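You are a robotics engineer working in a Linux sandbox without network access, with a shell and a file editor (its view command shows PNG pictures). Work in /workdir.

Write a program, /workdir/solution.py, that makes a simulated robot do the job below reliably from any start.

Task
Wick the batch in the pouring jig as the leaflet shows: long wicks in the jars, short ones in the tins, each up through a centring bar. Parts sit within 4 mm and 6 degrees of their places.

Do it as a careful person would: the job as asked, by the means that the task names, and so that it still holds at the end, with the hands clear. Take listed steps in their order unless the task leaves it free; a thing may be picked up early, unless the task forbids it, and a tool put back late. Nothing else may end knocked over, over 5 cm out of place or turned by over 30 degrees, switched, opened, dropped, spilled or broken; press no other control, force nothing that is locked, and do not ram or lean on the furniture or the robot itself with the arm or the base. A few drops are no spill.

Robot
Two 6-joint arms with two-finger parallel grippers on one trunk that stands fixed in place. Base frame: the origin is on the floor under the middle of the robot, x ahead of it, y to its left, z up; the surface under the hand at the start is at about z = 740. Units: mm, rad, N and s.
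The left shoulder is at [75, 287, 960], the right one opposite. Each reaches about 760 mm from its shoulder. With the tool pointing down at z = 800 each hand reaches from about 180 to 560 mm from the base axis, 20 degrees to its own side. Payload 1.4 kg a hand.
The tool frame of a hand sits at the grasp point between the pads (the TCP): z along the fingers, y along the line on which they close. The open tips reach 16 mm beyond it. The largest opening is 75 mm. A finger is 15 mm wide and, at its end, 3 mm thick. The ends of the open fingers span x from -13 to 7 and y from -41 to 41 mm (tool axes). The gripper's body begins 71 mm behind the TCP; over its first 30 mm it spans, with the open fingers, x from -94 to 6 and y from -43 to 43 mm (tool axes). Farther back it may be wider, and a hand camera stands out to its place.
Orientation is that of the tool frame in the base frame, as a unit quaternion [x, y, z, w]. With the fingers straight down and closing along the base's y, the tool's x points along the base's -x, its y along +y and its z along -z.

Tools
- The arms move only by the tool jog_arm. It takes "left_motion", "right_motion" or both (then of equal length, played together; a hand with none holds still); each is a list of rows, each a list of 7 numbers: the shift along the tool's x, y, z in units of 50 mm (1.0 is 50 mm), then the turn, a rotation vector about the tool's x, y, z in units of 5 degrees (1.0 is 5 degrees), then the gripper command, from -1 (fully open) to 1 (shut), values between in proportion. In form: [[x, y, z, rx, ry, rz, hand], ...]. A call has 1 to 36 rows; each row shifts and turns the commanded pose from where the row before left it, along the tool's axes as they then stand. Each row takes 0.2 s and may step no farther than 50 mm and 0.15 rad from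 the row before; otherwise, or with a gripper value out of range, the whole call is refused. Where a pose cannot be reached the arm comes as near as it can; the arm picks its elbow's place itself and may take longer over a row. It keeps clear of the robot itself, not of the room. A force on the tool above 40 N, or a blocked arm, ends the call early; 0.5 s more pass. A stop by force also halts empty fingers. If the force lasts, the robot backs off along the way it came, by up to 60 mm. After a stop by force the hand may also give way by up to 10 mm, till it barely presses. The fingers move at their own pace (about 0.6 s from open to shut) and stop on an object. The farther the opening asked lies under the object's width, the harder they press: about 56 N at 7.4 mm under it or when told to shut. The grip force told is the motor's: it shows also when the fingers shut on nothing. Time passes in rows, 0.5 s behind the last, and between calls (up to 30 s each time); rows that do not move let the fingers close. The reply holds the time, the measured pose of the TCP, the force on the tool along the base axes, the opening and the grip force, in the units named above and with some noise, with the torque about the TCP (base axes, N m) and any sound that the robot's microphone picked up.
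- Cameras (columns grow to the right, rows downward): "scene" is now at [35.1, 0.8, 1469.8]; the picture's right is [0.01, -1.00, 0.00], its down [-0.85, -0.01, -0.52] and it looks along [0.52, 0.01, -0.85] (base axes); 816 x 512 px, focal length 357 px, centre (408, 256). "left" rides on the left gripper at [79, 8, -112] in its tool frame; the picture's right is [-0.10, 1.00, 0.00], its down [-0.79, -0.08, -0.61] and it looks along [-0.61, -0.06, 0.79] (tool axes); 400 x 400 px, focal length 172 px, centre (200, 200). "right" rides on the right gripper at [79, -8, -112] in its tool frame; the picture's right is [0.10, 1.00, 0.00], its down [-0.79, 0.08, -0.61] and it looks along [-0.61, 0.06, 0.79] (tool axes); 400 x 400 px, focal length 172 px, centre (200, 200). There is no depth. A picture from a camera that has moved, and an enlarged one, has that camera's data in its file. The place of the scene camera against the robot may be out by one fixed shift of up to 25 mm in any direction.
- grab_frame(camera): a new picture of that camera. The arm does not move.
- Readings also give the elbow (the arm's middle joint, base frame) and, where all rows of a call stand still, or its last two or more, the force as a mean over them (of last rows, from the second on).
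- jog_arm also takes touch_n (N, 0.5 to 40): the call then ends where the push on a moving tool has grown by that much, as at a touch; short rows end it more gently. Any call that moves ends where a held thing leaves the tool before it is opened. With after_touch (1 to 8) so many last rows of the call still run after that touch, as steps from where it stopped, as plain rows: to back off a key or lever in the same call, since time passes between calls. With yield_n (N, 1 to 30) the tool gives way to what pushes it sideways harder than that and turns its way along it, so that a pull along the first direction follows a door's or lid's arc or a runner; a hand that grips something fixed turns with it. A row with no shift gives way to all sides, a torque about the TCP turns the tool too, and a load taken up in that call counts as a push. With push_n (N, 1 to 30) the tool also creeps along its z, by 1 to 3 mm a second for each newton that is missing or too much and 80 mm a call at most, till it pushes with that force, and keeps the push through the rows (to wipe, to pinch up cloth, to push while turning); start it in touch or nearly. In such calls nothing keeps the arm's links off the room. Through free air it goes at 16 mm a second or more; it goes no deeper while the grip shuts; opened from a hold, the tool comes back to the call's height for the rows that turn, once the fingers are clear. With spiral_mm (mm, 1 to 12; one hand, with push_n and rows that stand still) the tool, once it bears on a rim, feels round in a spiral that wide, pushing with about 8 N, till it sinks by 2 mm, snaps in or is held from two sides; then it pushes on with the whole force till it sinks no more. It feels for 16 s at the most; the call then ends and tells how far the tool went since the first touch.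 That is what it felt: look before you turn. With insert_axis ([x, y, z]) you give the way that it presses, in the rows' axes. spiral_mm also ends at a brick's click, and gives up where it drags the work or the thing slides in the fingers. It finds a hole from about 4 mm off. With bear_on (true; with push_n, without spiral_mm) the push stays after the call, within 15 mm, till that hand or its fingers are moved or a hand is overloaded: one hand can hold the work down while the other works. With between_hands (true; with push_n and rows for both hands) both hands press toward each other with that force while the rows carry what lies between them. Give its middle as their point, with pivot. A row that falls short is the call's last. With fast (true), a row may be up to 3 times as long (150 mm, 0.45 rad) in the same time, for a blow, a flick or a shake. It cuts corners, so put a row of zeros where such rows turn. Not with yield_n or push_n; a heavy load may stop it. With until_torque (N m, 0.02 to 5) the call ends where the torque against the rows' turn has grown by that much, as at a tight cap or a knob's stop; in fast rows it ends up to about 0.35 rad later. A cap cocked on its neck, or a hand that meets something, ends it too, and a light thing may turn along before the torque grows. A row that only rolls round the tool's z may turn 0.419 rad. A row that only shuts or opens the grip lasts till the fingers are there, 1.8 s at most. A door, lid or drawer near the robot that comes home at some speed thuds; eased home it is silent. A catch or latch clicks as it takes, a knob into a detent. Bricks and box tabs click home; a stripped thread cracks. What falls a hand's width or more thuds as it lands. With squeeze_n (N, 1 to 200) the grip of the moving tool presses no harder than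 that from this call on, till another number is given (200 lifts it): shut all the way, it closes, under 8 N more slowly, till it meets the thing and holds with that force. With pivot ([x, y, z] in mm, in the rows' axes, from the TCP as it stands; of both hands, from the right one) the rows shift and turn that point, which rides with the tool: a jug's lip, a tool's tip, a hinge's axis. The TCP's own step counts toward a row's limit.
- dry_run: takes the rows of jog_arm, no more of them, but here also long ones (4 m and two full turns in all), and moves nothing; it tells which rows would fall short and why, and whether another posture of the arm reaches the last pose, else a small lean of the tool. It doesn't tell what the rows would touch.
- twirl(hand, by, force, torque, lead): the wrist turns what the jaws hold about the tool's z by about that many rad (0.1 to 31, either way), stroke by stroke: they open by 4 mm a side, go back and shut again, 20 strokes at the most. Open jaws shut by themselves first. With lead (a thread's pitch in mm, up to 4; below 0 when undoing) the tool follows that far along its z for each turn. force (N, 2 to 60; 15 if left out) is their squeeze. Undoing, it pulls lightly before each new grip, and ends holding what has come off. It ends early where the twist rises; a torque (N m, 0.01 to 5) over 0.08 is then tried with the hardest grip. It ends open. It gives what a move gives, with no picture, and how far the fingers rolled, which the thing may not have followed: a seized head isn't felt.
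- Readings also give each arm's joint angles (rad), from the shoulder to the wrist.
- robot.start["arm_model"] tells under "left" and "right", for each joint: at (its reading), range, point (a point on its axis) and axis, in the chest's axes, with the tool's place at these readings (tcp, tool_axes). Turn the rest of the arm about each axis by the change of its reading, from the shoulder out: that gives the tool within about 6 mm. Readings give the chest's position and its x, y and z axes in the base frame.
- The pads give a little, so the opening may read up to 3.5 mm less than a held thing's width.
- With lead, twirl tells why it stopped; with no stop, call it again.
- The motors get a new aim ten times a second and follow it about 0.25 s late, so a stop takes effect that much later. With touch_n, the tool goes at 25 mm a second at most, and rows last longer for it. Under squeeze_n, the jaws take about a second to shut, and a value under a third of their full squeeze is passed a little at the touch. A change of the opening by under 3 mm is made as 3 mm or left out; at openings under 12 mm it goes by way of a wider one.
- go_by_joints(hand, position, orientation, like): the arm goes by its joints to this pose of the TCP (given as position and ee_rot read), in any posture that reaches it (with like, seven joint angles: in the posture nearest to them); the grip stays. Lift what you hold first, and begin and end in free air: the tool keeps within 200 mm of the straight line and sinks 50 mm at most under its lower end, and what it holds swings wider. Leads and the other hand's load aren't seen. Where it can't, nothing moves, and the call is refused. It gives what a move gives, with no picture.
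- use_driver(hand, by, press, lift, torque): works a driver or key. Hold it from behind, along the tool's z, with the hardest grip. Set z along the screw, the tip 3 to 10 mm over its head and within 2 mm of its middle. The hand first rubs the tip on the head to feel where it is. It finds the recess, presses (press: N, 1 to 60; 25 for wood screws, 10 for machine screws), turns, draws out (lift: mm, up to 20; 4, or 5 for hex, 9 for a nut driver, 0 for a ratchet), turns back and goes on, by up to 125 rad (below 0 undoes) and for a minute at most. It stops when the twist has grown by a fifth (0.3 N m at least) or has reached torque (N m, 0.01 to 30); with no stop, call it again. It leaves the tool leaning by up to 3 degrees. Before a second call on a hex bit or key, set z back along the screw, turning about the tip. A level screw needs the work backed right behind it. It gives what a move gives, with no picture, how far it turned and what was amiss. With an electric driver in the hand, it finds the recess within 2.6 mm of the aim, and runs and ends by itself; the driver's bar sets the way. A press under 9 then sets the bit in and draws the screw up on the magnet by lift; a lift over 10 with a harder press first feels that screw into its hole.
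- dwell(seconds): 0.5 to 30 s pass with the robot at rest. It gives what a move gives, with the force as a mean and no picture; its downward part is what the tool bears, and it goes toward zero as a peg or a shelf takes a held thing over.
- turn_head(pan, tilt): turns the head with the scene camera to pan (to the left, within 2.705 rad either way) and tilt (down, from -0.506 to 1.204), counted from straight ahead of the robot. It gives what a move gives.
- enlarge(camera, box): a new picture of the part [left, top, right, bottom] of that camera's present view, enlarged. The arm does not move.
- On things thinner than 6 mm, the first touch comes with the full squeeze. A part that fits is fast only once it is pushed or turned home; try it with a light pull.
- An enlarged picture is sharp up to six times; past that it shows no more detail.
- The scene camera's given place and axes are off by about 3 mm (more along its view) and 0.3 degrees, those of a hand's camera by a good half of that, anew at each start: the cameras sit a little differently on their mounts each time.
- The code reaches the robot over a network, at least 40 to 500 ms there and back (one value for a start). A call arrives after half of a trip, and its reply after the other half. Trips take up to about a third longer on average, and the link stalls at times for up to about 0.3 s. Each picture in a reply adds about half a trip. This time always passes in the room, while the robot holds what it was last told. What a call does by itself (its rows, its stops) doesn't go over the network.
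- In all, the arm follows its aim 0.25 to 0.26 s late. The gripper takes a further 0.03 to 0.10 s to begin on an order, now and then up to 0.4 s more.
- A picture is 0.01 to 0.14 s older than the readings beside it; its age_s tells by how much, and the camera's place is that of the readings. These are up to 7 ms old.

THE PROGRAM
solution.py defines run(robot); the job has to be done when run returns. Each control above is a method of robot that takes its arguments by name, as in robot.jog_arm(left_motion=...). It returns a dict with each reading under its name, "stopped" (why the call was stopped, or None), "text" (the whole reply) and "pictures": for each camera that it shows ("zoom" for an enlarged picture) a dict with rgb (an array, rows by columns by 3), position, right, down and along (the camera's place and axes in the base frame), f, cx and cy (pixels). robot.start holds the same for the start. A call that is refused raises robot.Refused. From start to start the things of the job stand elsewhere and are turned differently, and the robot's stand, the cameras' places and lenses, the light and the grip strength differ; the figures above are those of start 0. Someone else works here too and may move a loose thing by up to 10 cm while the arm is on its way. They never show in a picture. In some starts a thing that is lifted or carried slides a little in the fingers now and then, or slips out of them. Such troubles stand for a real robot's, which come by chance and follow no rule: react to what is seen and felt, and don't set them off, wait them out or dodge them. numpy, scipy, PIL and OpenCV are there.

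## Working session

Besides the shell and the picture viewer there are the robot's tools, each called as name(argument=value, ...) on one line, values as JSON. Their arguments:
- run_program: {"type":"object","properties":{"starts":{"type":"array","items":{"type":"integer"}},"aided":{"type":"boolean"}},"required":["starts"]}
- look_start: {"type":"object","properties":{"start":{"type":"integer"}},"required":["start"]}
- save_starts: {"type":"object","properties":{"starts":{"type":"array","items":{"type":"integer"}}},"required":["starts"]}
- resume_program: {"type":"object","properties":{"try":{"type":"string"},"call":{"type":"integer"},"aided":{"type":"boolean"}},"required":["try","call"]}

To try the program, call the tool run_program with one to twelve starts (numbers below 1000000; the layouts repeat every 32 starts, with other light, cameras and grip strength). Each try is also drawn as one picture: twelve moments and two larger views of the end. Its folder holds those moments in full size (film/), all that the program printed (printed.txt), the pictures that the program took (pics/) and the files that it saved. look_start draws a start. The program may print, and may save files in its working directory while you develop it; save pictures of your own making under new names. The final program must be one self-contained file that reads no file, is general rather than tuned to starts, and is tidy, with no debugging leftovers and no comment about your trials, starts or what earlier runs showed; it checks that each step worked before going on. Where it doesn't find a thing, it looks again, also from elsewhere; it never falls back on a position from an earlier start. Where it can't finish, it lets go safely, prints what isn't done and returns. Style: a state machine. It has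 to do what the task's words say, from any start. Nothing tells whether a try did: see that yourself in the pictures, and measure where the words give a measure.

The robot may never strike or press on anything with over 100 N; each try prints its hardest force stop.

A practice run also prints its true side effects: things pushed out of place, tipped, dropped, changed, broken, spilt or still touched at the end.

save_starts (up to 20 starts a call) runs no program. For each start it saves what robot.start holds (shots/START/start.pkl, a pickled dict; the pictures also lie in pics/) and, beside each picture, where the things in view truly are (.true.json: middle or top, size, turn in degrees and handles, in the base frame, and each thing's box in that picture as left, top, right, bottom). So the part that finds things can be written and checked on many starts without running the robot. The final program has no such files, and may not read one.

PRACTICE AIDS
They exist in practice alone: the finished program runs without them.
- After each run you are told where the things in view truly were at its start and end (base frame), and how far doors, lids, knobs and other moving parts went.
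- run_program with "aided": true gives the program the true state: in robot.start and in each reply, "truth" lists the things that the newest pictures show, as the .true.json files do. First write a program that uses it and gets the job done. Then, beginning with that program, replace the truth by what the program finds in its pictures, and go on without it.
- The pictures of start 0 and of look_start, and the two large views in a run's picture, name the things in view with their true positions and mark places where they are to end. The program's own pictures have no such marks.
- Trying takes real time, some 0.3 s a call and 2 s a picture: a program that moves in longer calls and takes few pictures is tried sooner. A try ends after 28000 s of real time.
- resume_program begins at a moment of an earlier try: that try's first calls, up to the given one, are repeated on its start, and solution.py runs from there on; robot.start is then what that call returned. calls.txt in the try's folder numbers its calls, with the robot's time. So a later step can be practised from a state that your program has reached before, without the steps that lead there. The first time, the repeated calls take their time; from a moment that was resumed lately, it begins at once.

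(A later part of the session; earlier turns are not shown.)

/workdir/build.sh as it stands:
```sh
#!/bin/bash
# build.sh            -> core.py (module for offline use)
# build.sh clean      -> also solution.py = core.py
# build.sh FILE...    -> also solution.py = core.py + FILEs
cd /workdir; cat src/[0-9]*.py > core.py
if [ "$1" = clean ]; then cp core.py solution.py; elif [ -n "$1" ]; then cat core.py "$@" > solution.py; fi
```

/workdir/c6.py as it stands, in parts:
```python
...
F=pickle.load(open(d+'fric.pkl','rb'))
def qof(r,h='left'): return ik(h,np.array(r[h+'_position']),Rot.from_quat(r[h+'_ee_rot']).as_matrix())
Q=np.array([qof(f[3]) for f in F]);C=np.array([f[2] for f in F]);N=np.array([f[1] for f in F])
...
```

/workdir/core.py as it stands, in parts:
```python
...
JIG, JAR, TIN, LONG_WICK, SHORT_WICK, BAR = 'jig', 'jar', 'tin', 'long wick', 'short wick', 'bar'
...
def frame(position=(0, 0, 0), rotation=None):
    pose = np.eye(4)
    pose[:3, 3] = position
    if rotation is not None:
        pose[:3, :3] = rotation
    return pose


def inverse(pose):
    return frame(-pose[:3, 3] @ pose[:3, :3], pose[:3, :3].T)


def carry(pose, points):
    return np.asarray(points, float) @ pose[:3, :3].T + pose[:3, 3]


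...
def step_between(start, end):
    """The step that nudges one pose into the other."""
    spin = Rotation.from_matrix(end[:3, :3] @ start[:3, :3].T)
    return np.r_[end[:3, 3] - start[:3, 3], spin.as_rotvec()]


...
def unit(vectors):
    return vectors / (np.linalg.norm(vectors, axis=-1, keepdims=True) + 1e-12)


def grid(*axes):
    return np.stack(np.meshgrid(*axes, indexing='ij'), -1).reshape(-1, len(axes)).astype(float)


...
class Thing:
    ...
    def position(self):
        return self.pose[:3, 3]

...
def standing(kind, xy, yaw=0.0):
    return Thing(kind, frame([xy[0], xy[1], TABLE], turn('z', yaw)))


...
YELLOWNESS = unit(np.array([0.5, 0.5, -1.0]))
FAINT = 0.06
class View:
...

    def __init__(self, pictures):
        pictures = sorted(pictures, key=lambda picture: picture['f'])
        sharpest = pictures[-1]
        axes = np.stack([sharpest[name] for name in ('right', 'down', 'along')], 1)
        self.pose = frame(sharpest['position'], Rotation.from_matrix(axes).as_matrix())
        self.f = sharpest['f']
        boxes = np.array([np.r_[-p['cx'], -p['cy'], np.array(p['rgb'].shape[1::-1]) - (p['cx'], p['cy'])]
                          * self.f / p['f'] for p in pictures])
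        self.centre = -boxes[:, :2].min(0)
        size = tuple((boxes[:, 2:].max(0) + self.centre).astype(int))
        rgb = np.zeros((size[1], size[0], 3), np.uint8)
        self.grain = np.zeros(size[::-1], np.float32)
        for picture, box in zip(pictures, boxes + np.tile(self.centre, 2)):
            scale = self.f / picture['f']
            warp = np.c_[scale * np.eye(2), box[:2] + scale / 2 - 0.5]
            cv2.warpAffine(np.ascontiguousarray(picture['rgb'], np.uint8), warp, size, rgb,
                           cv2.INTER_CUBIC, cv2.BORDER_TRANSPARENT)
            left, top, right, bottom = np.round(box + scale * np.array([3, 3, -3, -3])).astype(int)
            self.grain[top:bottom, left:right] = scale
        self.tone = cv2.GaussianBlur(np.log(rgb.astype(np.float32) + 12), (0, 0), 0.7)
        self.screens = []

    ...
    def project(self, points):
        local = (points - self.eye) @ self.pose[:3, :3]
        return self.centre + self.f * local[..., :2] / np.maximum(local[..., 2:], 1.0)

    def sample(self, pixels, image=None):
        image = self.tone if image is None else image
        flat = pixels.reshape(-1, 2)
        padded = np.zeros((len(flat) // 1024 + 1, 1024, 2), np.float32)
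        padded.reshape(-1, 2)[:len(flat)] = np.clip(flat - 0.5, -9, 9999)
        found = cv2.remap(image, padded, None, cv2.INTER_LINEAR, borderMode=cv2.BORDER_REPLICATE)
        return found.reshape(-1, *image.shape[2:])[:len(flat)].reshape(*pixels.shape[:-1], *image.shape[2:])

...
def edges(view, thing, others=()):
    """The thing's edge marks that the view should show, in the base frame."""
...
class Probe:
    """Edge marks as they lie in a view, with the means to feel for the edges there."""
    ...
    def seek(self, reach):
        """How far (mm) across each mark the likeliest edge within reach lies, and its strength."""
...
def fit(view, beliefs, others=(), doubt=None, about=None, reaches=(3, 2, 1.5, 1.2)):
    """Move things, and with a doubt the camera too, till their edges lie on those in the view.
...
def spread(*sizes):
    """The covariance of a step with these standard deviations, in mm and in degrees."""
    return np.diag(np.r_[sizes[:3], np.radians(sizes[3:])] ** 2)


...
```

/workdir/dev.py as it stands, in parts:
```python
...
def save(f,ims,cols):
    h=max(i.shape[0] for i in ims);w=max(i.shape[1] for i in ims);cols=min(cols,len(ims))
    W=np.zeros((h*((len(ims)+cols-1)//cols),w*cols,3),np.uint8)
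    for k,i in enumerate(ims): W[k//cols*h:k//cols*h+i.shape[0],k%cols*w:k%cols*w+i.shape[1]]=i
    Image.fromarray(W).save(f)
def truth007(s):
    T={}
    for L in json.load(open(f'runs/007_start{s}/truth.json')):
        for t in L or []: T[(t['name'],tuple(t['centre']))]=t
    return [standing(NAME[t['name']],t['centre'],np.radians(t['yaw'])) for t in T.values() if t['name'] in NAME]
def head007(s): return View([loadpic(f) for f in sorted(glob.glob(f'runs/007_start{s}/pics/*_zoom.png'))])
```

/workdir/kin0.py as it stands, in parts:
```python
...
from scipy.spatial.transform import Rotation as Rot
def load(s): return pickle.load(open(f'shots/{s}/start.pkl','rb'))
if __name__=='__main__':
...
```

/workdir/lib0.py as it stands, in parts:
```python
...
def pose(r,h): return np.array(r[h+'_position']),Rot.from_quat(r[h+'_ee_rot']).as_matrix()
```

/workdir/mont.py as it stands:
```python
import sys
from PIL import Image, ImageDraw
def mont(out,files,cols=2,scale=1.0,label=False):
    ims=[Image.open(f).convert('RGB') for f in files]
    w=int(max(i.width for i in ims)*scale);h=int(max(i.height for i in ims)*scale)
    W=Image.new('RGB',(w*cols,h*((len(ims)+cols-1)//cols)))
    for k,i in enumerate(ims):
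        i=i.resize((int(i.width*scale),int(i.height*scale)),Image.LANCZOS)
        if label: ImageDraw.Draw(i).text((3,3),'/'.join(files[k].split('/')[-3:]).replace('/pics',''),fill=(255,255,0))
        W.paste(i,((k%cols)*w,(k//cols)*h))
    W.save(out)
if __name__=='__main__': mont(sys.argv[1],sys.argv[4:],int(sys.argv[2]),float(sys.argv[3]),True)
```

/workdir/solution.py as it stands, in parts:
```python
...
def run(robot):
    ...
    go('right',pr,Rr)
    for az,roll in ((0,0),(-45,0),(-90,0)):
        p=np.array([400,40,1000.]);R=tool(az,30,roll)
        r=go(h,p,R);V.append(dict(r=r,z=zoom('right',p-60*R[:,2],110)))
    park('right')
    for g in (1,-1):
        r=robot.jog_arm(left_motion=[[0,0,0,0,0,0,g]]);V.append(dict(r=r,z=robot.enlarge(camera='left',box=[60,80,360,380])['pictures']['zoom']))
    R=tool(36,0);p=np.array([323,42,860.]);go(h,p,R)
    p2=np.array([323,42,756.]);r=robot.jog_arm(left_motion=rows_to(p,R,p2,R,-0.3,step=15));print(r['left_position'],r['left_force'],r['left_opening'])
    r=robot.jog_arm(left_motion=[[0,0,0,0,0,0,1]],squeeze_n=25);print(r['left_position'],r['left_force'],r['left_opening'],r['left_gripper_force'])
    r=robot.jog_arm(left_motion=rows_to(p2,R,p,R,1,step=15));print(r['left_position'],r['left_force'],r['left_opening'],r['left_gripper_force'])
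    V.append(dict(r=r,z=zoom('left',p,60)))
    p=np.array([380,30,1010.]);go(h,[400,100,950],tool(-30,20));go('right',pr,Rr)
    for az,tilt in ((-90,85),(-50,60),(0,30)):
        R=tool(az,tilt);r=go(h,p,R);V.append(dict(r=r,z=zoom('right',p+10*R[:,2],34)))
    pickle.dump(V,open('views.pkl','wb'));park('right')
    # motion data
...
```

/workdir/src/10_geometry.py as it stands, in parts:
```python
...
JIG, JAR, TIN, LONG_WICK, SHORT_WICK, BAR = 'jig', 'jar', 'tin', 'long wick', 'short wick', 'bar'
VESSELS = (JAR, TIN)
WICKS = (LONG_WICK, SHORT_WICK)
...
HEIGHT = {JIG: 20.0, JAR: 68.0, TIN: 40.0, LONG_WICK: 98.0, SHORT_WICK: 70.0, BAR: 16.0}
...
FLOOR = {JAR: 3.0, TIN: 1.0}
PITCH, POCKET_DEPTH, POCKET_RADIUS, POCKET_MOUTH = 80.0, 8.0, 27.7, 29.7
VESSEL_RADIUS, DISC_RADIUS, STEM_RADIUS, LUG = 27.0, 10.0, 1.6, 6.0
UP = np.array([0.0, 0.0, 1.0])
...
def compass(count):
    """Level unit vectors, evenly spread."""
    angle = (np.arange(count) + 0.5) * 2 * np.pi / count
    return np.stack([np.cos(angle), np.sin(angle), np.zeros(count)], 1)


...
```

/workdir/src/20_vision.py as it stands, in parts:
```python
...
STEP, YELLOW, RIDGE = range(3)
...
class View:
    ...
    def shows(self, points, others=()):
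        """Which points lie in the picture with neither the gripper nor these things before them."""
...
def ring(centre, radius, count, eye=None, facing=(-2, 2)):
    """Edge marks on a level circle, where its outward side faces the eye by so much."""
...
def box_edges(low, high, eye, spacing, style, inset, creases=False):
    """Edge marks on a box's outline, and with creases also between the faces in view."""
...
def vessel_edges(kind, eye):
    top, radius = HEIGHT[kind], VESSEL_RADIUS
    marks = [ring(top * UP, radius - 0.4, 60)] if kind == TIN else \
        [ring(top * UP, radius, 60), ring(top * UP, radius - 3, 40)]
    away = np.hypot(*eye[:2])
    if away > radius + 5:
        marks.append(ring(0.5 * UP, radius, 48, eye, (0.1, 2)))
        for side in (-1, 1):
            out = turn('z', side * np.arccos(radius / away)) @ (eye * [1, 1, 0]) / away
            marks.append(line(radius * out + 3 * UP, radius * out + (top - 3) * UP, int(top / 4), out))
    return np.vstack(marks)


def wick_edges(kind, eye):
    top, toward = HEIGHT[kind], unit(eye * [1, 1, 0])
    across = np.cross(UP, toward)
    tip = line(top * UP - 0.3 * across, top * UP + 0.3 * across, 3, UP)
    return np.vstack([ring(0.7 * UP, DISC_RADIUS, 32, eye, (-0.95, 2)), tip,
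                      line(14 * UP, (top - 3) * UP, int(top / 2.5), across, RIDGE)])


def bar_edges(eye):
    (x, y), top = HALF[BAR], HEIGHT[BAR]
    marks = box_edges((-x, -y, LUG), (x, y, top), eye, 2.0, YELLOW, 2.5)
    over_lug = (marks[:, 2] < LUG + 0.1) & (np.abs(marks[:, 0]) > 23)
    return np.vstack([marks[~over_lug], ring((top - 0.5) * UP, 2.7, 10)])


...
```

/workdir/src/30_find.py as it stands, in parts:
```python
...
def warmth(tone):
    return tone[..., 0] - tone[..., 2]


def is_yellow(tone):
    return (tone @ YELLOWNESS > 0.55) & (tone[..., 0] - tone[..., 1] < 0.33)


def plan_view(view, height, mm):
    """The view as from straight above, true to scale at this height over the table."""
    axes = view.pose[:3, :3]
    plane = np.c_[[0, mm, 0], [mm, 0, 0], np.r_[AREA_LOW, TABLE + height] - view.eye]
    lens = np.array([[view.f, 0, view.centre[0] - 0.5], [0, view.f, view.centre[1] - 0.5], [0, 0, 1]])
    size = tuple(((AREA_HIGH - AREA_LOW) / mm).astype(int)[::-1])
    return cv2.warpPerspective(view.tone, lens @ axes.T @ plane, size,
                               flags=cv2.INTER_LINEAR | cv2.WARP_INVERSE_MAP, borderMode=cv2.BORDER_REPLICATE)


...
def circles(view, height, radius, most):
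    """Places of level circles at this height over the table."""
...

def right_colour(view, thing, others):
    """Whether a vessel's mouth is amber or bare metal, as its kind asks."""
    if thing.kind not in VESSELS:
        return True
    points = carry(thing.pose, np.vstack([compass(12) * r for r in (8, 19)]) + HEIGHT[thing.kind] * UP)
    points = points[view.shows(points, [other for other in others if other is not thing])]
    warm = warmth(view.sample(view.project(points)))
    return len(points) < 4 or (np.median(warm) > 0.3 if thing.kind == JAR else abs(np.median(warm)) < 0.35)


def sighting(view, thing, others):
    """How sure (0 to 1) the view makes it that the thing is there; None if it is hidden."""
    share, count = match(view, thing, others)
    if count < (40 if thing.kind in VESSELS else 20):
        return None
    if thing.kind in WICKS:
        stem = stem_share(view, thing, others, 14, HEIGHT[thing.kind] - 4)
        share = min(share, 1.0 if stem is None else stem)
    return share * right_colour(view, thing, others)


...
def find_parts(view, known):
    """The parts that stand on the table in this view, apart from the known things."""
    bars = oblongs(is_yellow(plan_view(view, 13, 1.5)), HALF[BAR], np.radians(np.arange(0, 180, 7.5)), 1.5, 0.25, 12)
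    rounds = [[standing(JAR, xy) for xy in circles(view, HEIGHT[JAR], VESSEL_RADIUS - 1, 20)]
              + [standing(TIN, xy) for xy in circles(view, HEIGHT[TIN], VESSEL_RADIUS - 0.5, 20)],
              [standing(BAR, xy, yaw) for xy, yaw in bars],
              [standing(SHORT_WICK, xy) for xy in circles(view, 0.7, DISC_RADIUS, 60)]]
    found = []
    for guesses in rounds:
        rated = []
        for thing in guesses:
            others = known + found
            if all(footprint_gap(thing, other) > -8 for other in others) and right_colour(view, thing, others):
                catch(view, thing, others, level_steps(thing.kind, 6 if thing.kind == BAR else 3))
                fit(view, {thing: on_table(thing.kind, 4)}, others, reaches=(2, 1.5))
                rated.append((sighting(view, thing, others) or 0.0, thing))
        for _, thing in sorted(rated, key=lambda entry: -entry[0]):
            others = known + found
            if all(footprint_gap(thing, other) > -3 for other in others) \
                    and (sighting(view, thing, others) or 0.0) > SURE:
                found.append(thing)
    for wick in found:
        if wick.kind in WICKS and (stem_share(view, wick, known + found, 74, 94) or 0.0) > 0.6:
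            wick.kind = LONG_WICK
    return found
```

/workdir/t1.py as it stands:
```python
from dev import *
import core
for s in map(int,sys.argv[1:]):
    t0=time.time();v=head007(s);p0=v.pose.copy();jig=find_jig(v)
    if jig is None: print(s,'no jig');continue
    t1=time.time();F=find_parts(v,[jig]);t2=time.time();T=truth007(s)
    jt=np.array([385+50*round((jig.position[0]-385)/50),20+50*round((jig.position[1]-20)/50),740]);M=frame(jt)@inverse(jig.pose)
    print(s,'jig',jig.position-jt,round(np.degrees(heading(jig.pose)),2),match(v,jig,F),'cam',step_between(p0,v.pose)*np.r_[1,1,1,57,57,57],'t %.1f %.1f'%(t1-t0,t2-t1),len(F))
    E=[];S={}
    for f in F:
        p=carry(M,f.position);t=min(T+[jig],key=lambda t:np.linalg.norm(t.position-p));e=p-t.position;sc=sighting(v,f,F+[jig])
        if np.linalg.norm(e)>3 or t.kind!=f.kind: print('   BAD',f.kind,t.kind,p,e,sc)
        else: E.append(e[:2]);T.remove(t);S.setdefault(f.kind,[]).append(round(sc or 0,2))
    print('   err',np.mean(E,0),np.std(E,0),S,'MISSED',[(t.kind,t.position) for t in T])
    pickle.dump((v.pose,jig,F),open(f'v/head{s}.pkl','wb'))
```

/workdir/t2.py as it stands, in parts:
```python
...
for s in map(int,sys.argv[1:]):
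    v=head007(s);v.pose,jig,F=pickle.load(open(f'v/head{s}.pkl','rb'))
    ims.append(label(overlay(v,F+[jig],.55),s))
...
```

View /workdir/v/m.png

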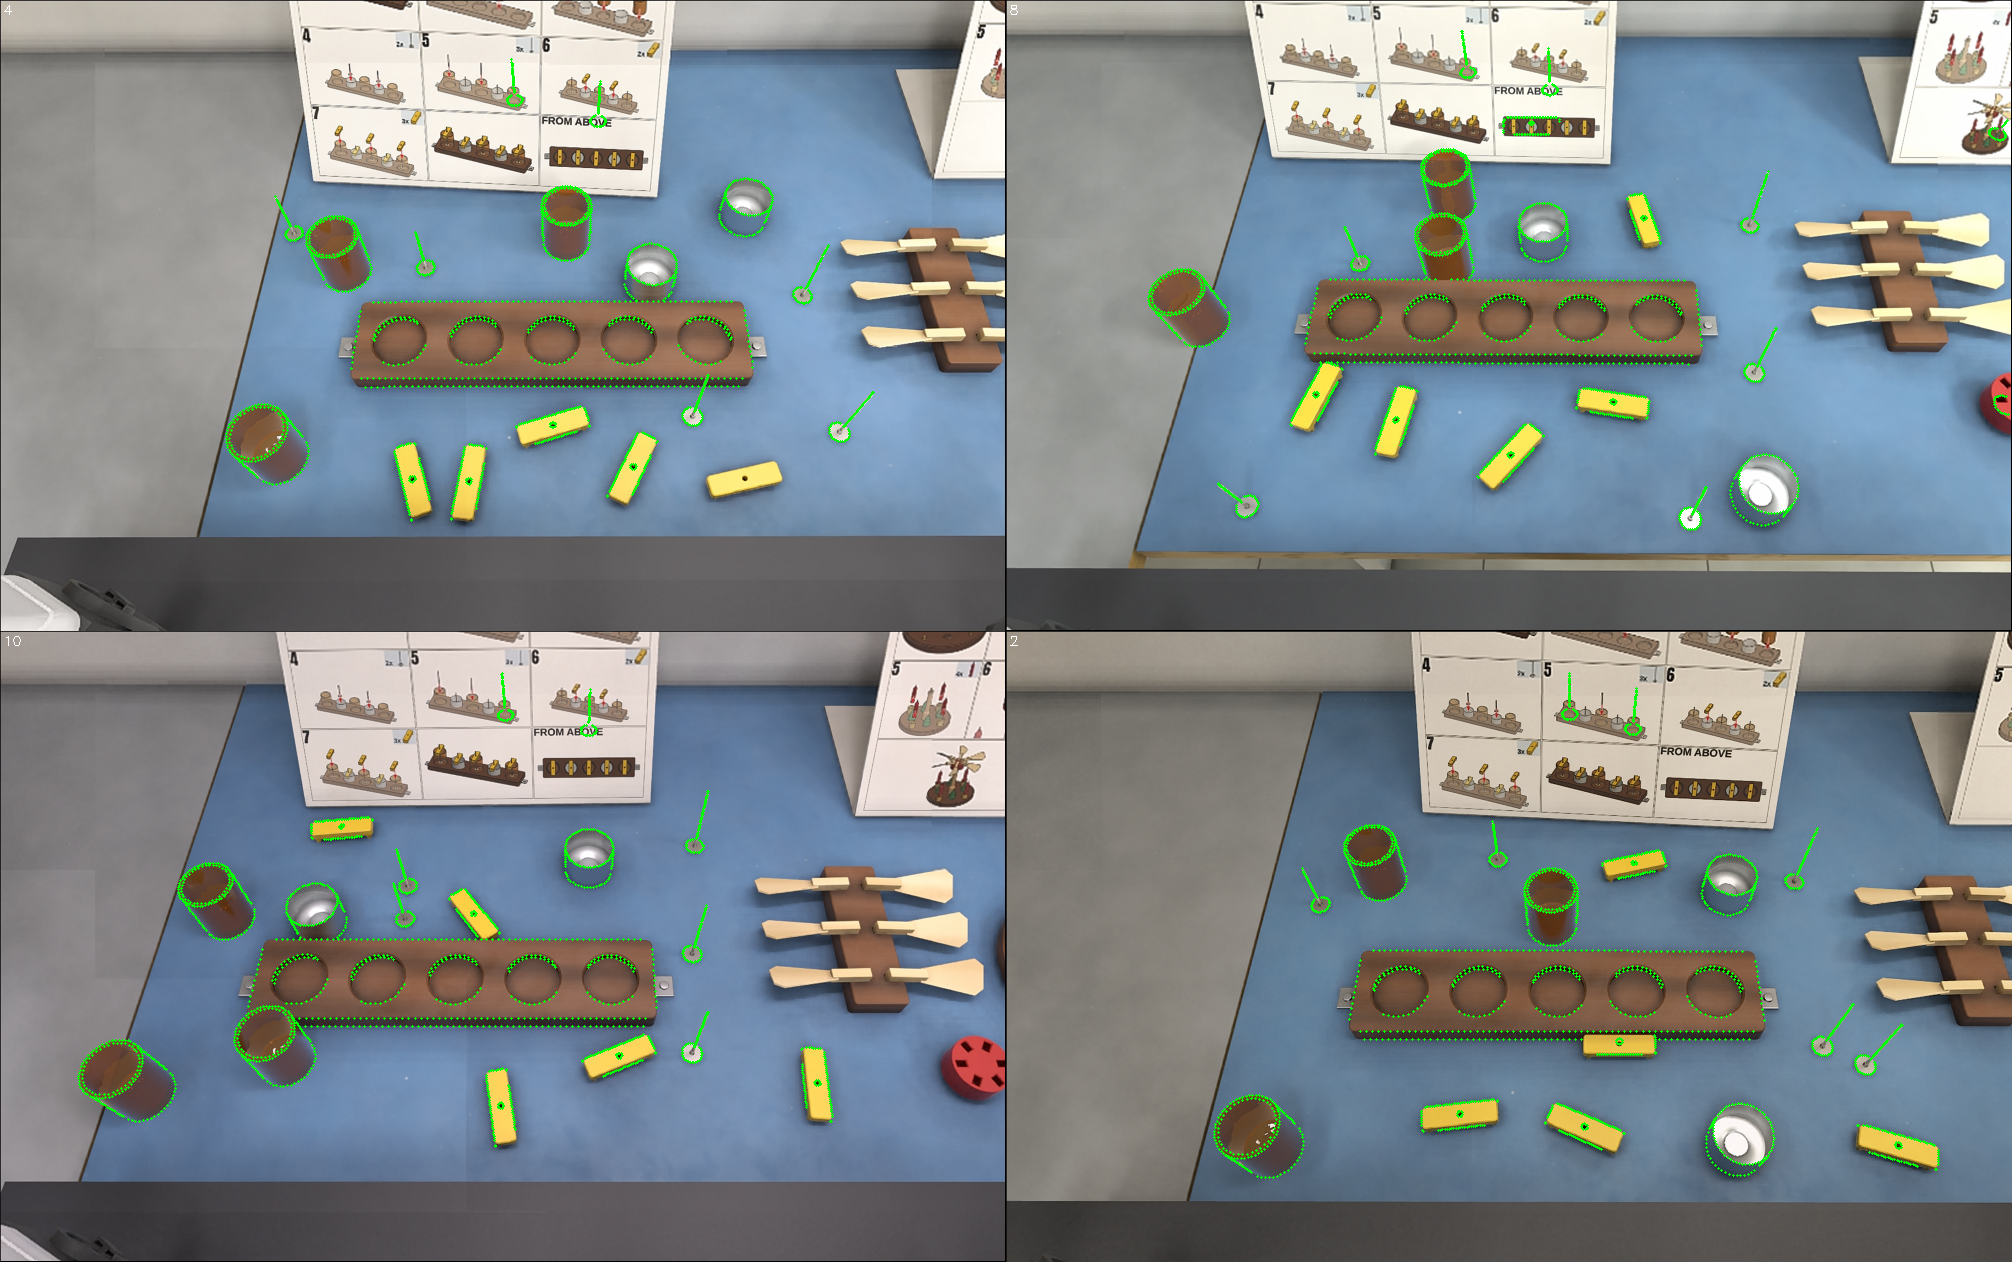

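```bash
cd /workdir && cat > t3.py <<'E'
from dev import *
import collections
G=collections.defaultdict(list);Y=[]
for s in range(12):
    v=head007(s);p0=v.pose.copy();v.pose,jig,F=pickle.load(open(f'v/head{s}.pkl','rb'));T=truth007(s)
    jt=standing(JIG,[385+50*round((jig.position[0]-385)/50),20+50*round((jig.position[1]-20)/50)]);v.pose=jt.pose@inverse(jig.pose)@v.pose
    A=T+[jt];B={t:spread(.3,.3,0,0,0,.3) for t in T};B[jt]=spread(3,3,0,0,0,0)
    fit(v,B,A,spread(10,10,10,1,1,1),reaches=(2,1.5,1.2))
    print(s,step_between(p0,v.pose)*np.r_[1,1,1,57,57,57],jt.position)
    for t in A:
        m=edges(v,t,A)
        if len(m)<8: continue
        p=Probe(v,m);o,st=p.seek(1.5);L=carry(inverse(t.pose),m[:,:3]);N=m[:,6:9]@t.pose[:3,:3];eye=unit((v.eye-t.position)*[1,1,0])
        if t.kind==BAR: tone=np.median(v.sample(v.project(carry(t.pose,grid([-25,-15,15,25],[-5,5],[16])))),0);Y.append((tone@YELLOWNESS,tone[0]-tone[1]))
        for l,n,oo,ss,mm in zip(L,N,o,st,m):
            f=int(np.sign(round(float(mm[6:9]@eye),0)))
            if t.kind==JIG: k=(round(l[2]),'box' if abs(l[0])>44 or abs(l[1])>204 else 'pocket',int(round(n[0]*1.2)),int(round(abs(n[1])*1.2)) if abs(l[0])>44 or abs(l[1])>204 else 0)
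            elif t.kind==BAR: k=(round(l[2]) if abs(mm[5])<.5 else 'v','hole' if np.hypot(*l[:2])<4 else 'end' if abs(l[0])>34.9 else 'side',f)
            else: k=(round(l[2]) if abs(mm[5])<.5 else 'v',round(np.hypot(*l[:2])),f)
            G[(t.kind,*k)].append((oo,ss))
for k in sorted(G,key=str):
    a=np.array(G[k]);ok=a[:,1]>FAINT
    if len(a)>25: print(k,len(a),'found %.2f off %.2f iqr %.2f str %.2f'%(ok.mean(),np.median(a[ok,0]),np.subtract(*np.percentile(a[ok,0],[75,25])),np.median(a[:,1])))
Y=np.array(Y);print(np.sort(Y[:,0])[:8],np.sort(Y[:,1])[-5:])
E
python3 t3.py
```

```text
0 [ 6.8   4.62 -9.51 -0.12 -0.19  0.17] [485.75  19.91 740.  ]
1 [ 11.92  -8.61 -17.1   -0.22   0.03   0.09] [435.44 -29.97 740.  ]
2 [  9.57   6.43 -20.67   0.01  -0.2    0.06] [385.58  20.05 740.  ]
3 [-6.92 -5.03 -7.98  0.11 -0.36 -0.05] [435.56 120.36 740.  ]
4 [-14.16   8.01  -8.41   0.04   0.14  -0.13] [385.63  20.01 740.  ]
5 [ 13.01   6.31 -14.13   0.04   0.03   0.14] [435.56 120.2  740.  ]
6 [-10.49  -7.56  -7.39  -0.05  -0.12  -0.25] [435.72 170.38 740.  ]
7 [-10.94  -1.02  -9.33  -0.33  -0.45   0.03] [385.8   70.42 740.  ]
8 [ 10.16   1.4  -14.04  -0.07  -0.01   0.17] [435.73  70.24 740.  ]
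9 [-13.34  -5.06 -11.18   0.23   0.02   0.06] [385.38 -80.17 740.  ]
10 [ -3.51  10.51 -15.59  -0.17  -0.01  -0.07] [385.6  120.31 740.  ]
11 [  5.67  -9.37 -12.79  -0.21  -0.45   0.05] [435.69 120.27 740.  ]
('bar', 'v', 'end', -1) 32 found 1.00 off -0.52 iqr 0.42 str 0.50
('bar', 'v', 'end', 0) 152 found 0.57 off -1.20 iqr 0.23 str 0.51
('bar', 'v', 'end', 1) 50 found 0.62 off -1.16 iqr 0.34 str 0.36
('bar', 16, 'end', -1) 224 found 1.00 off -0.23 iqr 0.31 str 0.56
('bar', 16, 'end', 0) 210 found 1.00 off 0.03 iqr 0.37 str 0.56
('bar', 16, 'hole', -1) 181 found 1.00 off -0.43 iqr 0.34 str 1.84
('bar', 16, 'hole', 0) 176 found 1.00 off -0.44 iqr 0.30 str 1.96
('bar', 16, 'hole', 1) 174 found 1.00 off -0.54 iqr 0.28 str 2.67
('bar', 16, 'side', -1) 861 found 0.99 off -0.19 iqr 0.28 str 0.55
('bar', 16, 'side', 0) 1056 found 1.00 off -0.08 iqr 0.29 str 0.56
('bar', 6, 'side', 0) 682 found 0.99 off -0.23 iqr 0.43 str 0.52
('bar', 6, 'side', 1) 587 found 0.96 off -0.26 iqr 0.28 str 0.45
('jar', 'v', 27, 0) 1224 found 0.88 off -0.14 iqr 0.40 str 0.18
('jar', 0, 27, 0) 162 found 0.90 off -0.12 iqr 0.56 str 0.17
('jar', 0, 27, 1) 416 found 1.00 off -0.31 iqr 0.39 str 0.51
('jar', 1, 27, 0) 32 found 0.91 off -0.22 iqr 0.73 str 0.24
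('jar', 1, 27, 1) 65 found 1.00 off -0.38 iqr 0.42 str 0.53
('jar', 68, 24, -1) 480 found 0.84 off 0.09 iqr 0.31 str 0.28
('jar', 68, 24, 0) 480 found 0.99 off 0.13 iqr 0.43 str 0.29
('jar', 68, 24, 1) 480 found 0.90 off 0.03 iqr 0.32 str 0.24
('jar', 68, 27, -1) 720 found 1.00 off -0.46 iqr 0.25 str 0.62
('jar', 68, 27, 0) 720 found 1.00 off -0.20 iqr 0.31 str 0.56
('jar', 68, 27, 1) 720 found 1.00 off 0.09 iqr 0.29 str 0.35
('jig', 0, 'box', -1, 0) 757 found 1.00 off 0.08 iqr 0.17 str 0.86
('jig', 12, 'pocket', 0, 0) 68 found 1.00 off -0.04 iqr 0.15 str 0.70
('jig', 12, 'pocket', 1, 0) 700 found 1.00 off -0.13 iqr 0.18 str 0.88
('jig', 18, 'pocket', 0, 0) 68 found 1.00 off 0.22 iqr 0.23 str 0.99
('jig', 18, 'pocket', 1, 0) 700 found 1.00 off 0.17 iqr 0.23 str 1.23
('jig', 20, 'box', -1, 0) 770 found 1.00 off 0.11 iqr 0.22 str 0.61
('jig', 20, 'box', 0, 1) 288 found 1.00 off 0.27 iqr 0.26 str 0.47
('jig', 20, 'box', 1, 0) 775 found 1.00 off -0.04 iqr 0.22 str 0.42
('jig', 20, 'pocket', -1, 0) 635 found 1.00 off -0.47 iqr 0.22 str 0.52
('jig', 20, 'pocket', 0, 0) 34 found 1.00 off -0.55 iqr 0.27 str 0.52
('long wick', 'v', 0, 0) 1404 found 1.00 off 0.03 iqr 0.13 str 0.46
('long wick', 1, 10, -1) 265 found 1.00 off 0.25 iqr 0.25 str 0.39
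('long wick', 1, 10, 0) 379 found 1.00 off 0.02 iqr 0.29 str 0.57
('long wick', 1, 10, 1) 384 found 1.00 off -0.32 iqr 0.29 str 0.91
('long wick', 98, 0, 0) 108 found 1.00 off 0.13 iqr 0.29 str 0.65
('short wick', 'v', 0, 0) 672 found 1.00 off 0.03 iqr 0.13 str 0.67
('short wick', 1, 10, -1) 172 found 1.00 off 0.41 iqr 0.29 str 0.27
('short wick', 1, 10, 0) 260 found 1.00 off -0.02 iqr 0.41 str 0.39
('short wick', 1, 10, 1) 244 found 1.00 off -0.60 iqr 0.35 str 0.80
('short wick', 70, 0, 0) 72 found 1.00 off 0.21 iqr 0.36 str 0.73
('tin', 'v', 27, 0) 480 found 0.86 off -0.11 iqr 0.53 str 0.17
('tin', 0, 27, 0) 117 found 0.72 off -0.32 iqr 0.58 str 0.09
('tin', 0, 27, 1) 305 found 0.88 off -0.12 iqr 1.09 str 0.14
('tin', 1, 27, 1) 28 found 0.82 off -0.19 iqr 1.03 str 0.11
('tin', 40, 27, -1) 480 found 1.00 off -0.09 iqr 0.41 str 0.36
('tin', 40, 27, 0) 480 found 1.00 off 0.29 iqr 0.73 str 0.45
('tin', 40, 27, 1) 480 found 1.00 off 0.40 iqr 0.41 str 0.88
[0.51 0.58 0.59 0.59 0.65 0.65 0.66 0.67] [0.19 0.21 0.21 0.22 0.23]
```

```bash
cd /workdir && python3 - <<'E'
import re
s=open('src/10_geometry.py').read()
s=s.replace("80.0, 8.0, 27.7, 29.7","80.0, 8.0, 27.7, 29.3")
open('src/10_geometry.py','w').write(s)
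s=open('src/20_vision.py').read()
s=s.replace("""    marks = [ring(top * UP, radius - 0.4, 60)] if kind == TIN else \\
        [ring(top * UP, radius, 60), ring(top * UP, radius - 3, 40)]
""","""    marks = [ring((top - 0.2) * UP, radius, 60)]
    if kind == JAR:
        marks.append(ring(top * UP, radius - 2.7, 40))
""").replace("top, radius = HEIGHT[kind], VESSEL_RADIUS\n","top, radius = HEIGHT[kind], VESSEL_RADIUS - 0.2\n")
s=s.replace("ring(0.7 * UP, DISC_RADIUS, 32","ring(UP, DISC_RADIUS, 32")
s=s.replace("""    marks = box_edges((-x, -y, LUG), (x, y, top), eye, 2.0, YELLOW, 2.5)
    over_lug = (marks[:, 2] < LUG + 0.1) & (np.abs(marks[:, 0]) > 23)
    return np.vstack([marks[~over_lug], ring((top - 0.5) * UP, 2.7, 10)])""","""    marks = box_edges((0.1 - x, 0.1 - y, LUG + 0.2), (x - 0.1, y - 0.1, top - 0.2), eye, 2.0, YELLOW, 2.5)
    unclear = (marks[:, 2] < top - 1) & (np.abs(marks[:, 0]) > 23)
    return np.vstack([marks[~unclear], ring((top - 0.5) * UP, 2.25, 10)])""")
open('src/20_vision.py','w').write(s)
s=open('src/30_find.py').read()
s=s.replace("(tone @ YELLOWNESS > 0.55) & (tone[..., 0] - tone[..., 1] < 0.33)","(tone @ YELLOWNESS > 0.36) & (tone[..., 0] - tone[..., 1] < 0.29)")
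s=s.replace("def plan_view(","def is_table(tone):\n    return warmth(tone) < -0.25\n\n\ndef plan_view(")
a=s.index("def right_colour");b=s.index("def sighting")
s=s[:a]+'''def tones(view, thing, others, points):
    """The colours at those of these points of the thing that are in view."""
    points = carry(thing.pose, points)
    return view.sample(view.project(points[view.shows(points, [o for o in others if o is not thing])]))


def right_colour(view, thing, others):
    """Whether the thing is amber, yellow or bare metal, as its kind asks."""
    if thing.kind == BAR:
        points = grid(np.linspace(-30, 30, 10), [-5, 5], [HEIGHT[BAR]])
    elif thing.kind in VESSELS:
        points = np.vstack([compass(12) * radius for radius in (8, 19)]) + HEIGHT[thing.kind] * UP
    else:
        points = compass(12) * 6.5 + UP
    tone = tones(view, thing, others, points)
    right = (is_yellow(tone) if thing.kind == BAR else warmth(tone) > 0.25 if thing.kind == JAR else
             np.abs(warmth(tone)) < 0.35)
    return len(right) < 4 or right.mean() > 0.6


def on_cloth(view, thing, others):
    """Whether the table's own colour shows round the thing's foot."""
    radius = {BAR: 24, JAR: 36, TIN: 36}.get(thing.kind, 17)
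    tone = tones(view, thing, others, compass(24) * radius)
    return len(tone) > 0 and is_table(tone).mean() > (0.5 if thing.kind in WICKS else 0.25)


'''+s[b:]
s=s.replace("for other in others) and right_colour(view, thing, others):","for other in others) \\\n                    and on_cloth(view, thing, others) and right_colour(view, thing, others):")
s=s.replace("circles(view, 0.7, DISC_RADIUS, 60)","circles(view, 1.0, DISC_RADIUS, 90)")
open('src/30_find.py','w').write(s)
E
./build.sh; sed -i 's/round(sc or 0,2)/round(float(sc or 0),2)/' t1.py; python3 t1.py 0 1 2 3 4 5 6 7 8 9 10 11 | sed 's/\([0-9]\.[0-9][0-9]\)[0-9]*/\1/g' | cut -c1-260; python3 mont.py v/m.png 3 1.6 runs/009_start0/pics/0{18,20,28}_zoom.png
```

```text
0 jig [-7.05 -4.88  0.  ] -0.26 (0.99, 397) cam [  0.    -0.   -10.49  -0.03  -0.17   0.  ] t 0.7 1.5 15
   err [-0.75  0.11] [0.76 0.41] {'jar': [0.94, 0.79, 0.76], 'tin': [0.85, 0.79], 'bar': [1.0, 1.0, 1.0, 1.0, 1.0], 'short wick': [1.0, 1.0], 'long wick': [1.0, 1.0, 1.0]} MISSED []
1 jig [-11.05   8.89   0.  ] -0.15 (0.99, 402) cam [  0.    -0.   -18.67  -0.16  -0.05   0.  ] t 0.6 1.4 15
   err [-0.47  0.04] [0.59 0.52] {'jar': [0.95, 0.87, 0.87], 'tin': [0.92, 0.88], 'bar': [1.0, 1.0, 1.0, 1.0, 0.92], 'short wick': [1.0, 1.0], 'long wick': [1.0, 1.0, 1.0]} MISSED []
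2 jig [-10.31  -6.5   -0.  ] -0.08 (0.99, 392) cam [ -0.     0.   -21.3    0.03  -0.13  -0.  ] t 0.6 1.4 15
   err [-0.35  0.05] [0.88 0.45] {'jar': [0.95, 0.94, 0.9], 'tin': [0.85, 0.83], 'bar': [1.0, 1.0, 0.94, 0.9, 0.79], 'short wick': [1.0, 1.0], 'long wick': [1.0, 1.0, 1.0]} MISSED []
3 jig [4.17 4.85 0.  ] 0.06 (1.0, 404) cam [ 0.    0.   -6.32  0.04 -0.12  0.  ] t 0.6 1.5 15
   err [-0.59 -0.29] [0.68 0.47] {'tin': [0.87, 0.76], 'jar': [0.85, 0.79, 0.79], 'bar': [1.0, 1.0, 1.0, 1.0, 0.99], 'short wick': [1.0, 1.0], 'long wick': [1.0, 0.99, 0.99]} MISSED []
4 jig [16.34 -7.17  0.  ] 0.15 (0.99, 401) cam [ -0.    -0.   -10.68   0.04  -0.04   0.  ] t 0.6 1.5 15
   err [-0.42 -0.09] [0.53 0.38] {'jar': [0.94, 0.88, 0.83], 'tin': [0.88, 0.86], 'bar': [1.0, 1.0, 1.0, 1.0, 1.0], 'long wick': [1.0, 1.0, 1.0], 'short wick': [1.0, 1.0]} MISSED []
5 jig [-10.75  -7.14   0.  ] -0.16 (1.0, 404) cam [ -0.     0.   -16.03   0.05  -0.12   0.  ] t 0.6 1.5 15
   err [-0.6  -0.13] [0.53 0.37] {'tin': [0.87, 0.79], 'jar': [0.86, 0.86, 0.85], 'bar': [1.0, 1.0, 1.0, 1.0, 1.0], 'short wick': [1.0, 1.0], 'long wick': [1.0, 1.0, 0.99]} MISSED []
6 jig [ 8.98 10.2   0.  ] 0.16 (0.99, 398) cam [ 0.    0.   -8.43  0.02 -0.06  0.  ] t 0.6 1.5 15
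   err [-0.59 -0.19] [0.66 0.31] {'tin': [0.92, 0.88], 'jar': [0.88, 0.85, 0.78], 'bar': [1.0, 1.0, 1.0, 1.0, 1.0], 'short wick': [1.0, 1.0], 'long wick': [1.0, 1.0, 1.0]} MISSED []
7 jig [7.8  3.76 0.  ] -0.18 (0.97, 403) cam [ 0.    0.   -8.27 -0.13 -0.16  0.  ] t 0.6 1.5 15
   err [-0.76 -0.22] [0.61 0.52] {'tin': [0.87, 0.76], 'jar': [0.82, 0.74, 0.67], 'bar': [1.0, 1.0, 1.0, 0.91, 0.85], 'short wick': [1.0, 0.88], 'long wick': [1.0, 1.0, 1.0]} MISSED []
8 jig [-8.97 -1.86  0.  ] -0.22 (0.99, 398) cam [ -0.     0.   -15.23  -0.03  -0.07   0.  ] t 0.6 1.4 15
   err [-0.57 -0.23] [0.48 0.34] {'jar': [0.9, 0.8, 0.75], 'tin': [0.88, 0.86], 'bar': [1.0, 1.0, 1.0, 1.0, 0.9], 'short wick': [1.0, 1.0], 'long wick': [1.0, 1.0, 1.0]} MISSED []
9 jig [14.88  1.79  0.  ] 0.02 (0.99, 403) cam [ -0.     0.   -13.51   0.    -0.13  -0.  ] t 0.5 1.3 15
   BAD short wick jig [550.12  31.68 740.  ] [150.24 109.89   0.  ] 0.62
   err [-0.37  0.02] [0.56 0.45] {'jar': [0.89, 0.88, 0.86], 'tin': [0.84, 0.84], 'bar': [1.0, 1.0, 1.0, 1.0], 'short wick': [1.0, 0.92], 'long wick': [0.94, 1.0, 1.0]} MISSED [('bar', array([ 215., -458.,  740.]))]
10 jig [ 5.3  -8.78  0.  ] -0.01 (1.0, 388) cam [ -0.    -0.   -18.19  -0.07  -0.17   0.  ] t 0.6 1.4 15
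   err [-0.44 -0.13] [0.58 0.47] {'jar': [0.96, 0.92, 0.87], 'tin': [0.92, 0.9], 'bar': [1.0, 1.0, 0.96, 0.8, 0.73], 'short wick': [1.0, 1.0], 'long wick': [1.0, 1.0, 1.0]} MISSED []
11 jig [-7.48 11.42  0.  ] -0.14 (1.0, 402) cam [  0.     0.   -13.05  -0.04  -0.29   0.  ] t 0.5 1.3 15
   err [-0.57 -0.26] [0.5  0.47] {'tin': [0.94, 0.87], 'jar': [0.86, 0.82, 0.81], 'bar': [1.0, 1.0, 1.0, 1.0, 1.0], 'short wick': [1.0, 1.0], 'long wick': [1.0, 1.0, 1.0]} MISSED []
```

View /workdir/v/m.png

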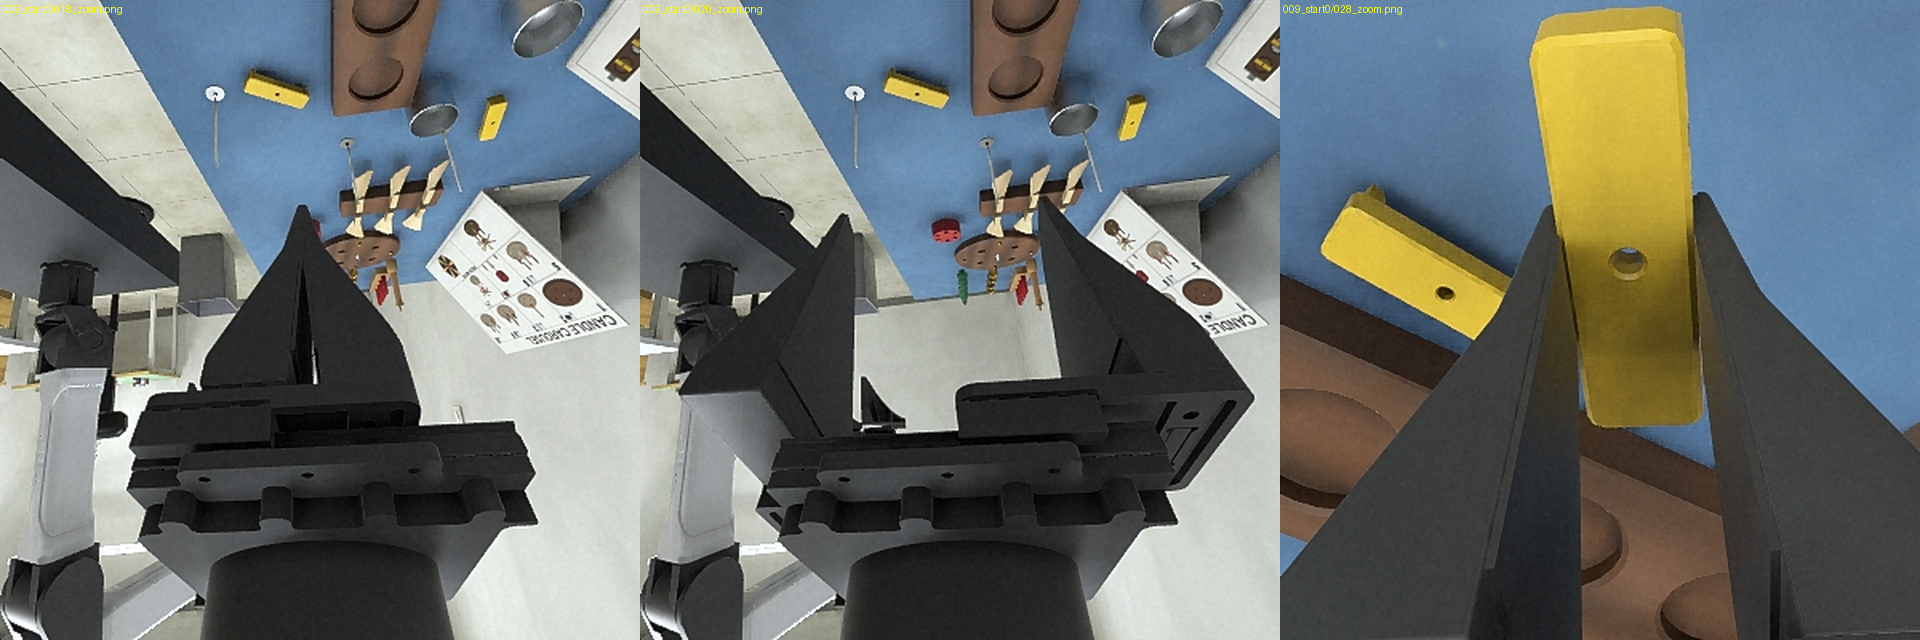

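```bash
cd /workdir && cat > t4.py <<'E'
from dev import *
out=[]
for h,sd in (('left',1),('right',-1)):
    A=[]
    for s in range(32):
        S=pickle.load(open(f'shots/{s}/start.pkl','rb'));p=S['pictures'][h];f=p['f'];k=172*4/f
        im=cv2.warpAffine(p['rgb'],np.array([[k,0,k*(.5-200)+400-.5],[0,k,k*(.5-200)+200-.5]]),(800,500),flags=cv2.INTER_CUBIC)
        A.append((im.max(2)<np.percentile(im[400:,300:500].max(2),50)*0+85).astype(np.float32))
        if s<3:
            T=frame(S[h+'_position'],Rotation.from_quat(S[h+'_ee_rot']).as_matrix());C=frame(p['position'],np.stack([p['right'],p['down'],p['along']],1));M=inverse(T)@C
            print(h,f,M[:3,3],Rotation.from_matrix(M[:3,:3]).as_euler('ZYX',degrees=True),S[h+'_opening'])
    m=np.mean(A,0);out.append(np.repeat((m*255).astype(np.uint8)[...,None],3,2))
    for r in range(90,300,14):
        b=m[r]>.55;x=np.flatnonzero(b[1:]!=b[:-1])+1
        res=[]
        for j,u in enumerate(x):
            d=M[:3,:3]@[(u-400)/688,(r+.5-200)/688,1]
            if len(x)==4:
                t=(8-M[0,3])/d[0] if j in (0,3) else ((37.5 if j==2 else -37.5)-M[1,3])/d[1]
                res.append((M[:3,3]+t*d).round(1))
        print(r,x,*res)
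print(M)
save('v/m.png',out,2)
E
python3 t4.py
```

```text
left 172.2 [  78.9     7.97 -112.71] [ 95.53  -0.13 -37.69] 75.0
left 172.2 [  78.4     7.95 -112.87] [ 95.51  -0.14 -37.7 ] 74.9
left 172.2 [  78.68    7.8  -112.56] [ 95.53   0.04 -37.76] 75.0
90 []
104 [577 600]
118 [576 612]
132 [204 228 575 624] [  8.  -39.    6.6] [  1.9 -37.5  16. ] [-3.1 37.5 12.4] [ 8.  42.  -5.9]
146 [194 232 574 637] [  8.  -39.9   1.5] [ -1.8 -37.5  15.9] [-6.7 37.5 12.4] [  8.   43.1 -10.7]
160 [185 235 578 648] [  8.  -40.5  -3.3] [ -5.1 -37.5  15.2] [-7.4 37.5  8. ] [  8.   43.7 -15.2]
174 [175 236 579 666] [  8.  -41.3  -7.8] [ -7.5 -37.5  13.3] [-9.8 37.5  6.2] [  8.   45.5 -19.5]
188 [163 237 582 684] [  8.  -42.4 -12. ] [-10.  -37.5  11.3] [-10.9  37.5   2.8] [  8.   47.1 -23.6]
202 [153 236 584 702] [  8.  -43.1 -16.1] [-11.5 -37.5   8.1] [-12.7  37.5   0.3] [  8.   48.6 -27.5]
216 [137 236 585 720] [  8.  -44.9 -19.8] [-13.5 -37.5   5.6] [-15.1  37.5  -1.4] [  8.   50.1 -31.1]
230 [123 236 586 738] [  8.  -46.2 -23.4] [-15.4 -37.5   3.1] [-17.4  37.5  -3.1] [  8.   51.4 -34.6]
244 [111 237 588 757] [  8.  -47.1 -26.9] [-17.8 -37.5   1.2] [-19.1  37.5  -5.6] [  8.   52.9 -37.9]
258 [ 95 236 591 776] [  8.  -48.7 -30.2] [-19.3 -37.5  -1.8] [-20.2  37.5  -8.8] [  8.   54.2 -41. ]
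272 [ 79 236 593 794] [  8.  -50.2 -33.3] [-21.1 -37.5  -4.3] [-21.8  37.5 -11.2] [  8.   55.4 -44. ]
286 [ 66 235 596]
right 172.2 [  78.63   -7.64 -113.22] [ 84.44  -0.03 -37.69] 75.0
right 172.2 [  78.76   -7.98 -112.91] [ 84.37   0.02 -37.82] 74.9
right 172.2 [  78.81   -7.74 -113.13] [ 84.41  -0.   -37.72] 75.0
90 [211 216]
104 [198 226]
118 [187 226]
132 [174 227 572 599] [  8.  -42.3  -6.2] [ -4.7 -37.5  14.7] [ 2.5 37.5 14.8] [ 8.  40.1  6.6]
146 [163 223 565 611] [  8. -43. -11.] [ -5.4 -37.5  10.2] [-2.3 37.5 16.6] [ 8.  41.3  1.5]
160 [147 223 565 620] [  8.  -44.4 -15.6] [ -8.4 -37.5   9.3] [-4.4 37.5 14. ] [ 8.  41.9 -3.3]
174 [130 220 564 630] [  8.  -46.  -19.9] [ -9.7 -37.5   5.8] [-6.8 37.5 12. ] [ 8.  42.7 -7.8]
188 [111 219 563 639] [  8.  -47.7 -24. ] [-12.1 -37.5   4.1] [-9.3 37.5 10.1] [  8.   43.2 -12.2]
202 [ 92 217 564 650] [  8.  -49.4 -27.9] [-13.9 -37.5   1.5] [-10.8  37.5   6.9] [  8.   44.1 -16.2]
216 [ 73 218 564 664] [  8.  -51.  -31.6] [-17.6 -37.5   1.4] [-12.7  37.5   4.4] [  8.   45.4 -20. ]
230 [ 59 213 562 680] [  8.  -51.8 -35. ] [-17.3 -37.5  -3.5] [-15.6  37.5   3. ] [  8.   47.1 -23.6]
244 [ 38 211 563 696] [  8.  -53.5 -38.3] [-19.1 -37.5  -6. ] [-17.1  37.5   0. ] [  8.   48.7 -27. ]
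258 [ 18 209 563 710] [  8.  -54.9 -41.4] [-20.8 -37.5  -8.5] [-19.   37.5  -2.4] [  8.   49.9 -30.3]
272 [  2 206 563 726] [  8.  -55.8 -44.4] [-21.8 -37.5 -11.6] [-20.8  37.5  -4.9] [  8.   51.4 -33.5]
286 [205 564 742]
[[   0.1    -0.79   -0.61   78.81]
 [   1.      0.08    0.06   -7.74]
 [   0.     -0.61    0.79 -113.13]
 [   0.      0.      0.      1.  ]]
```

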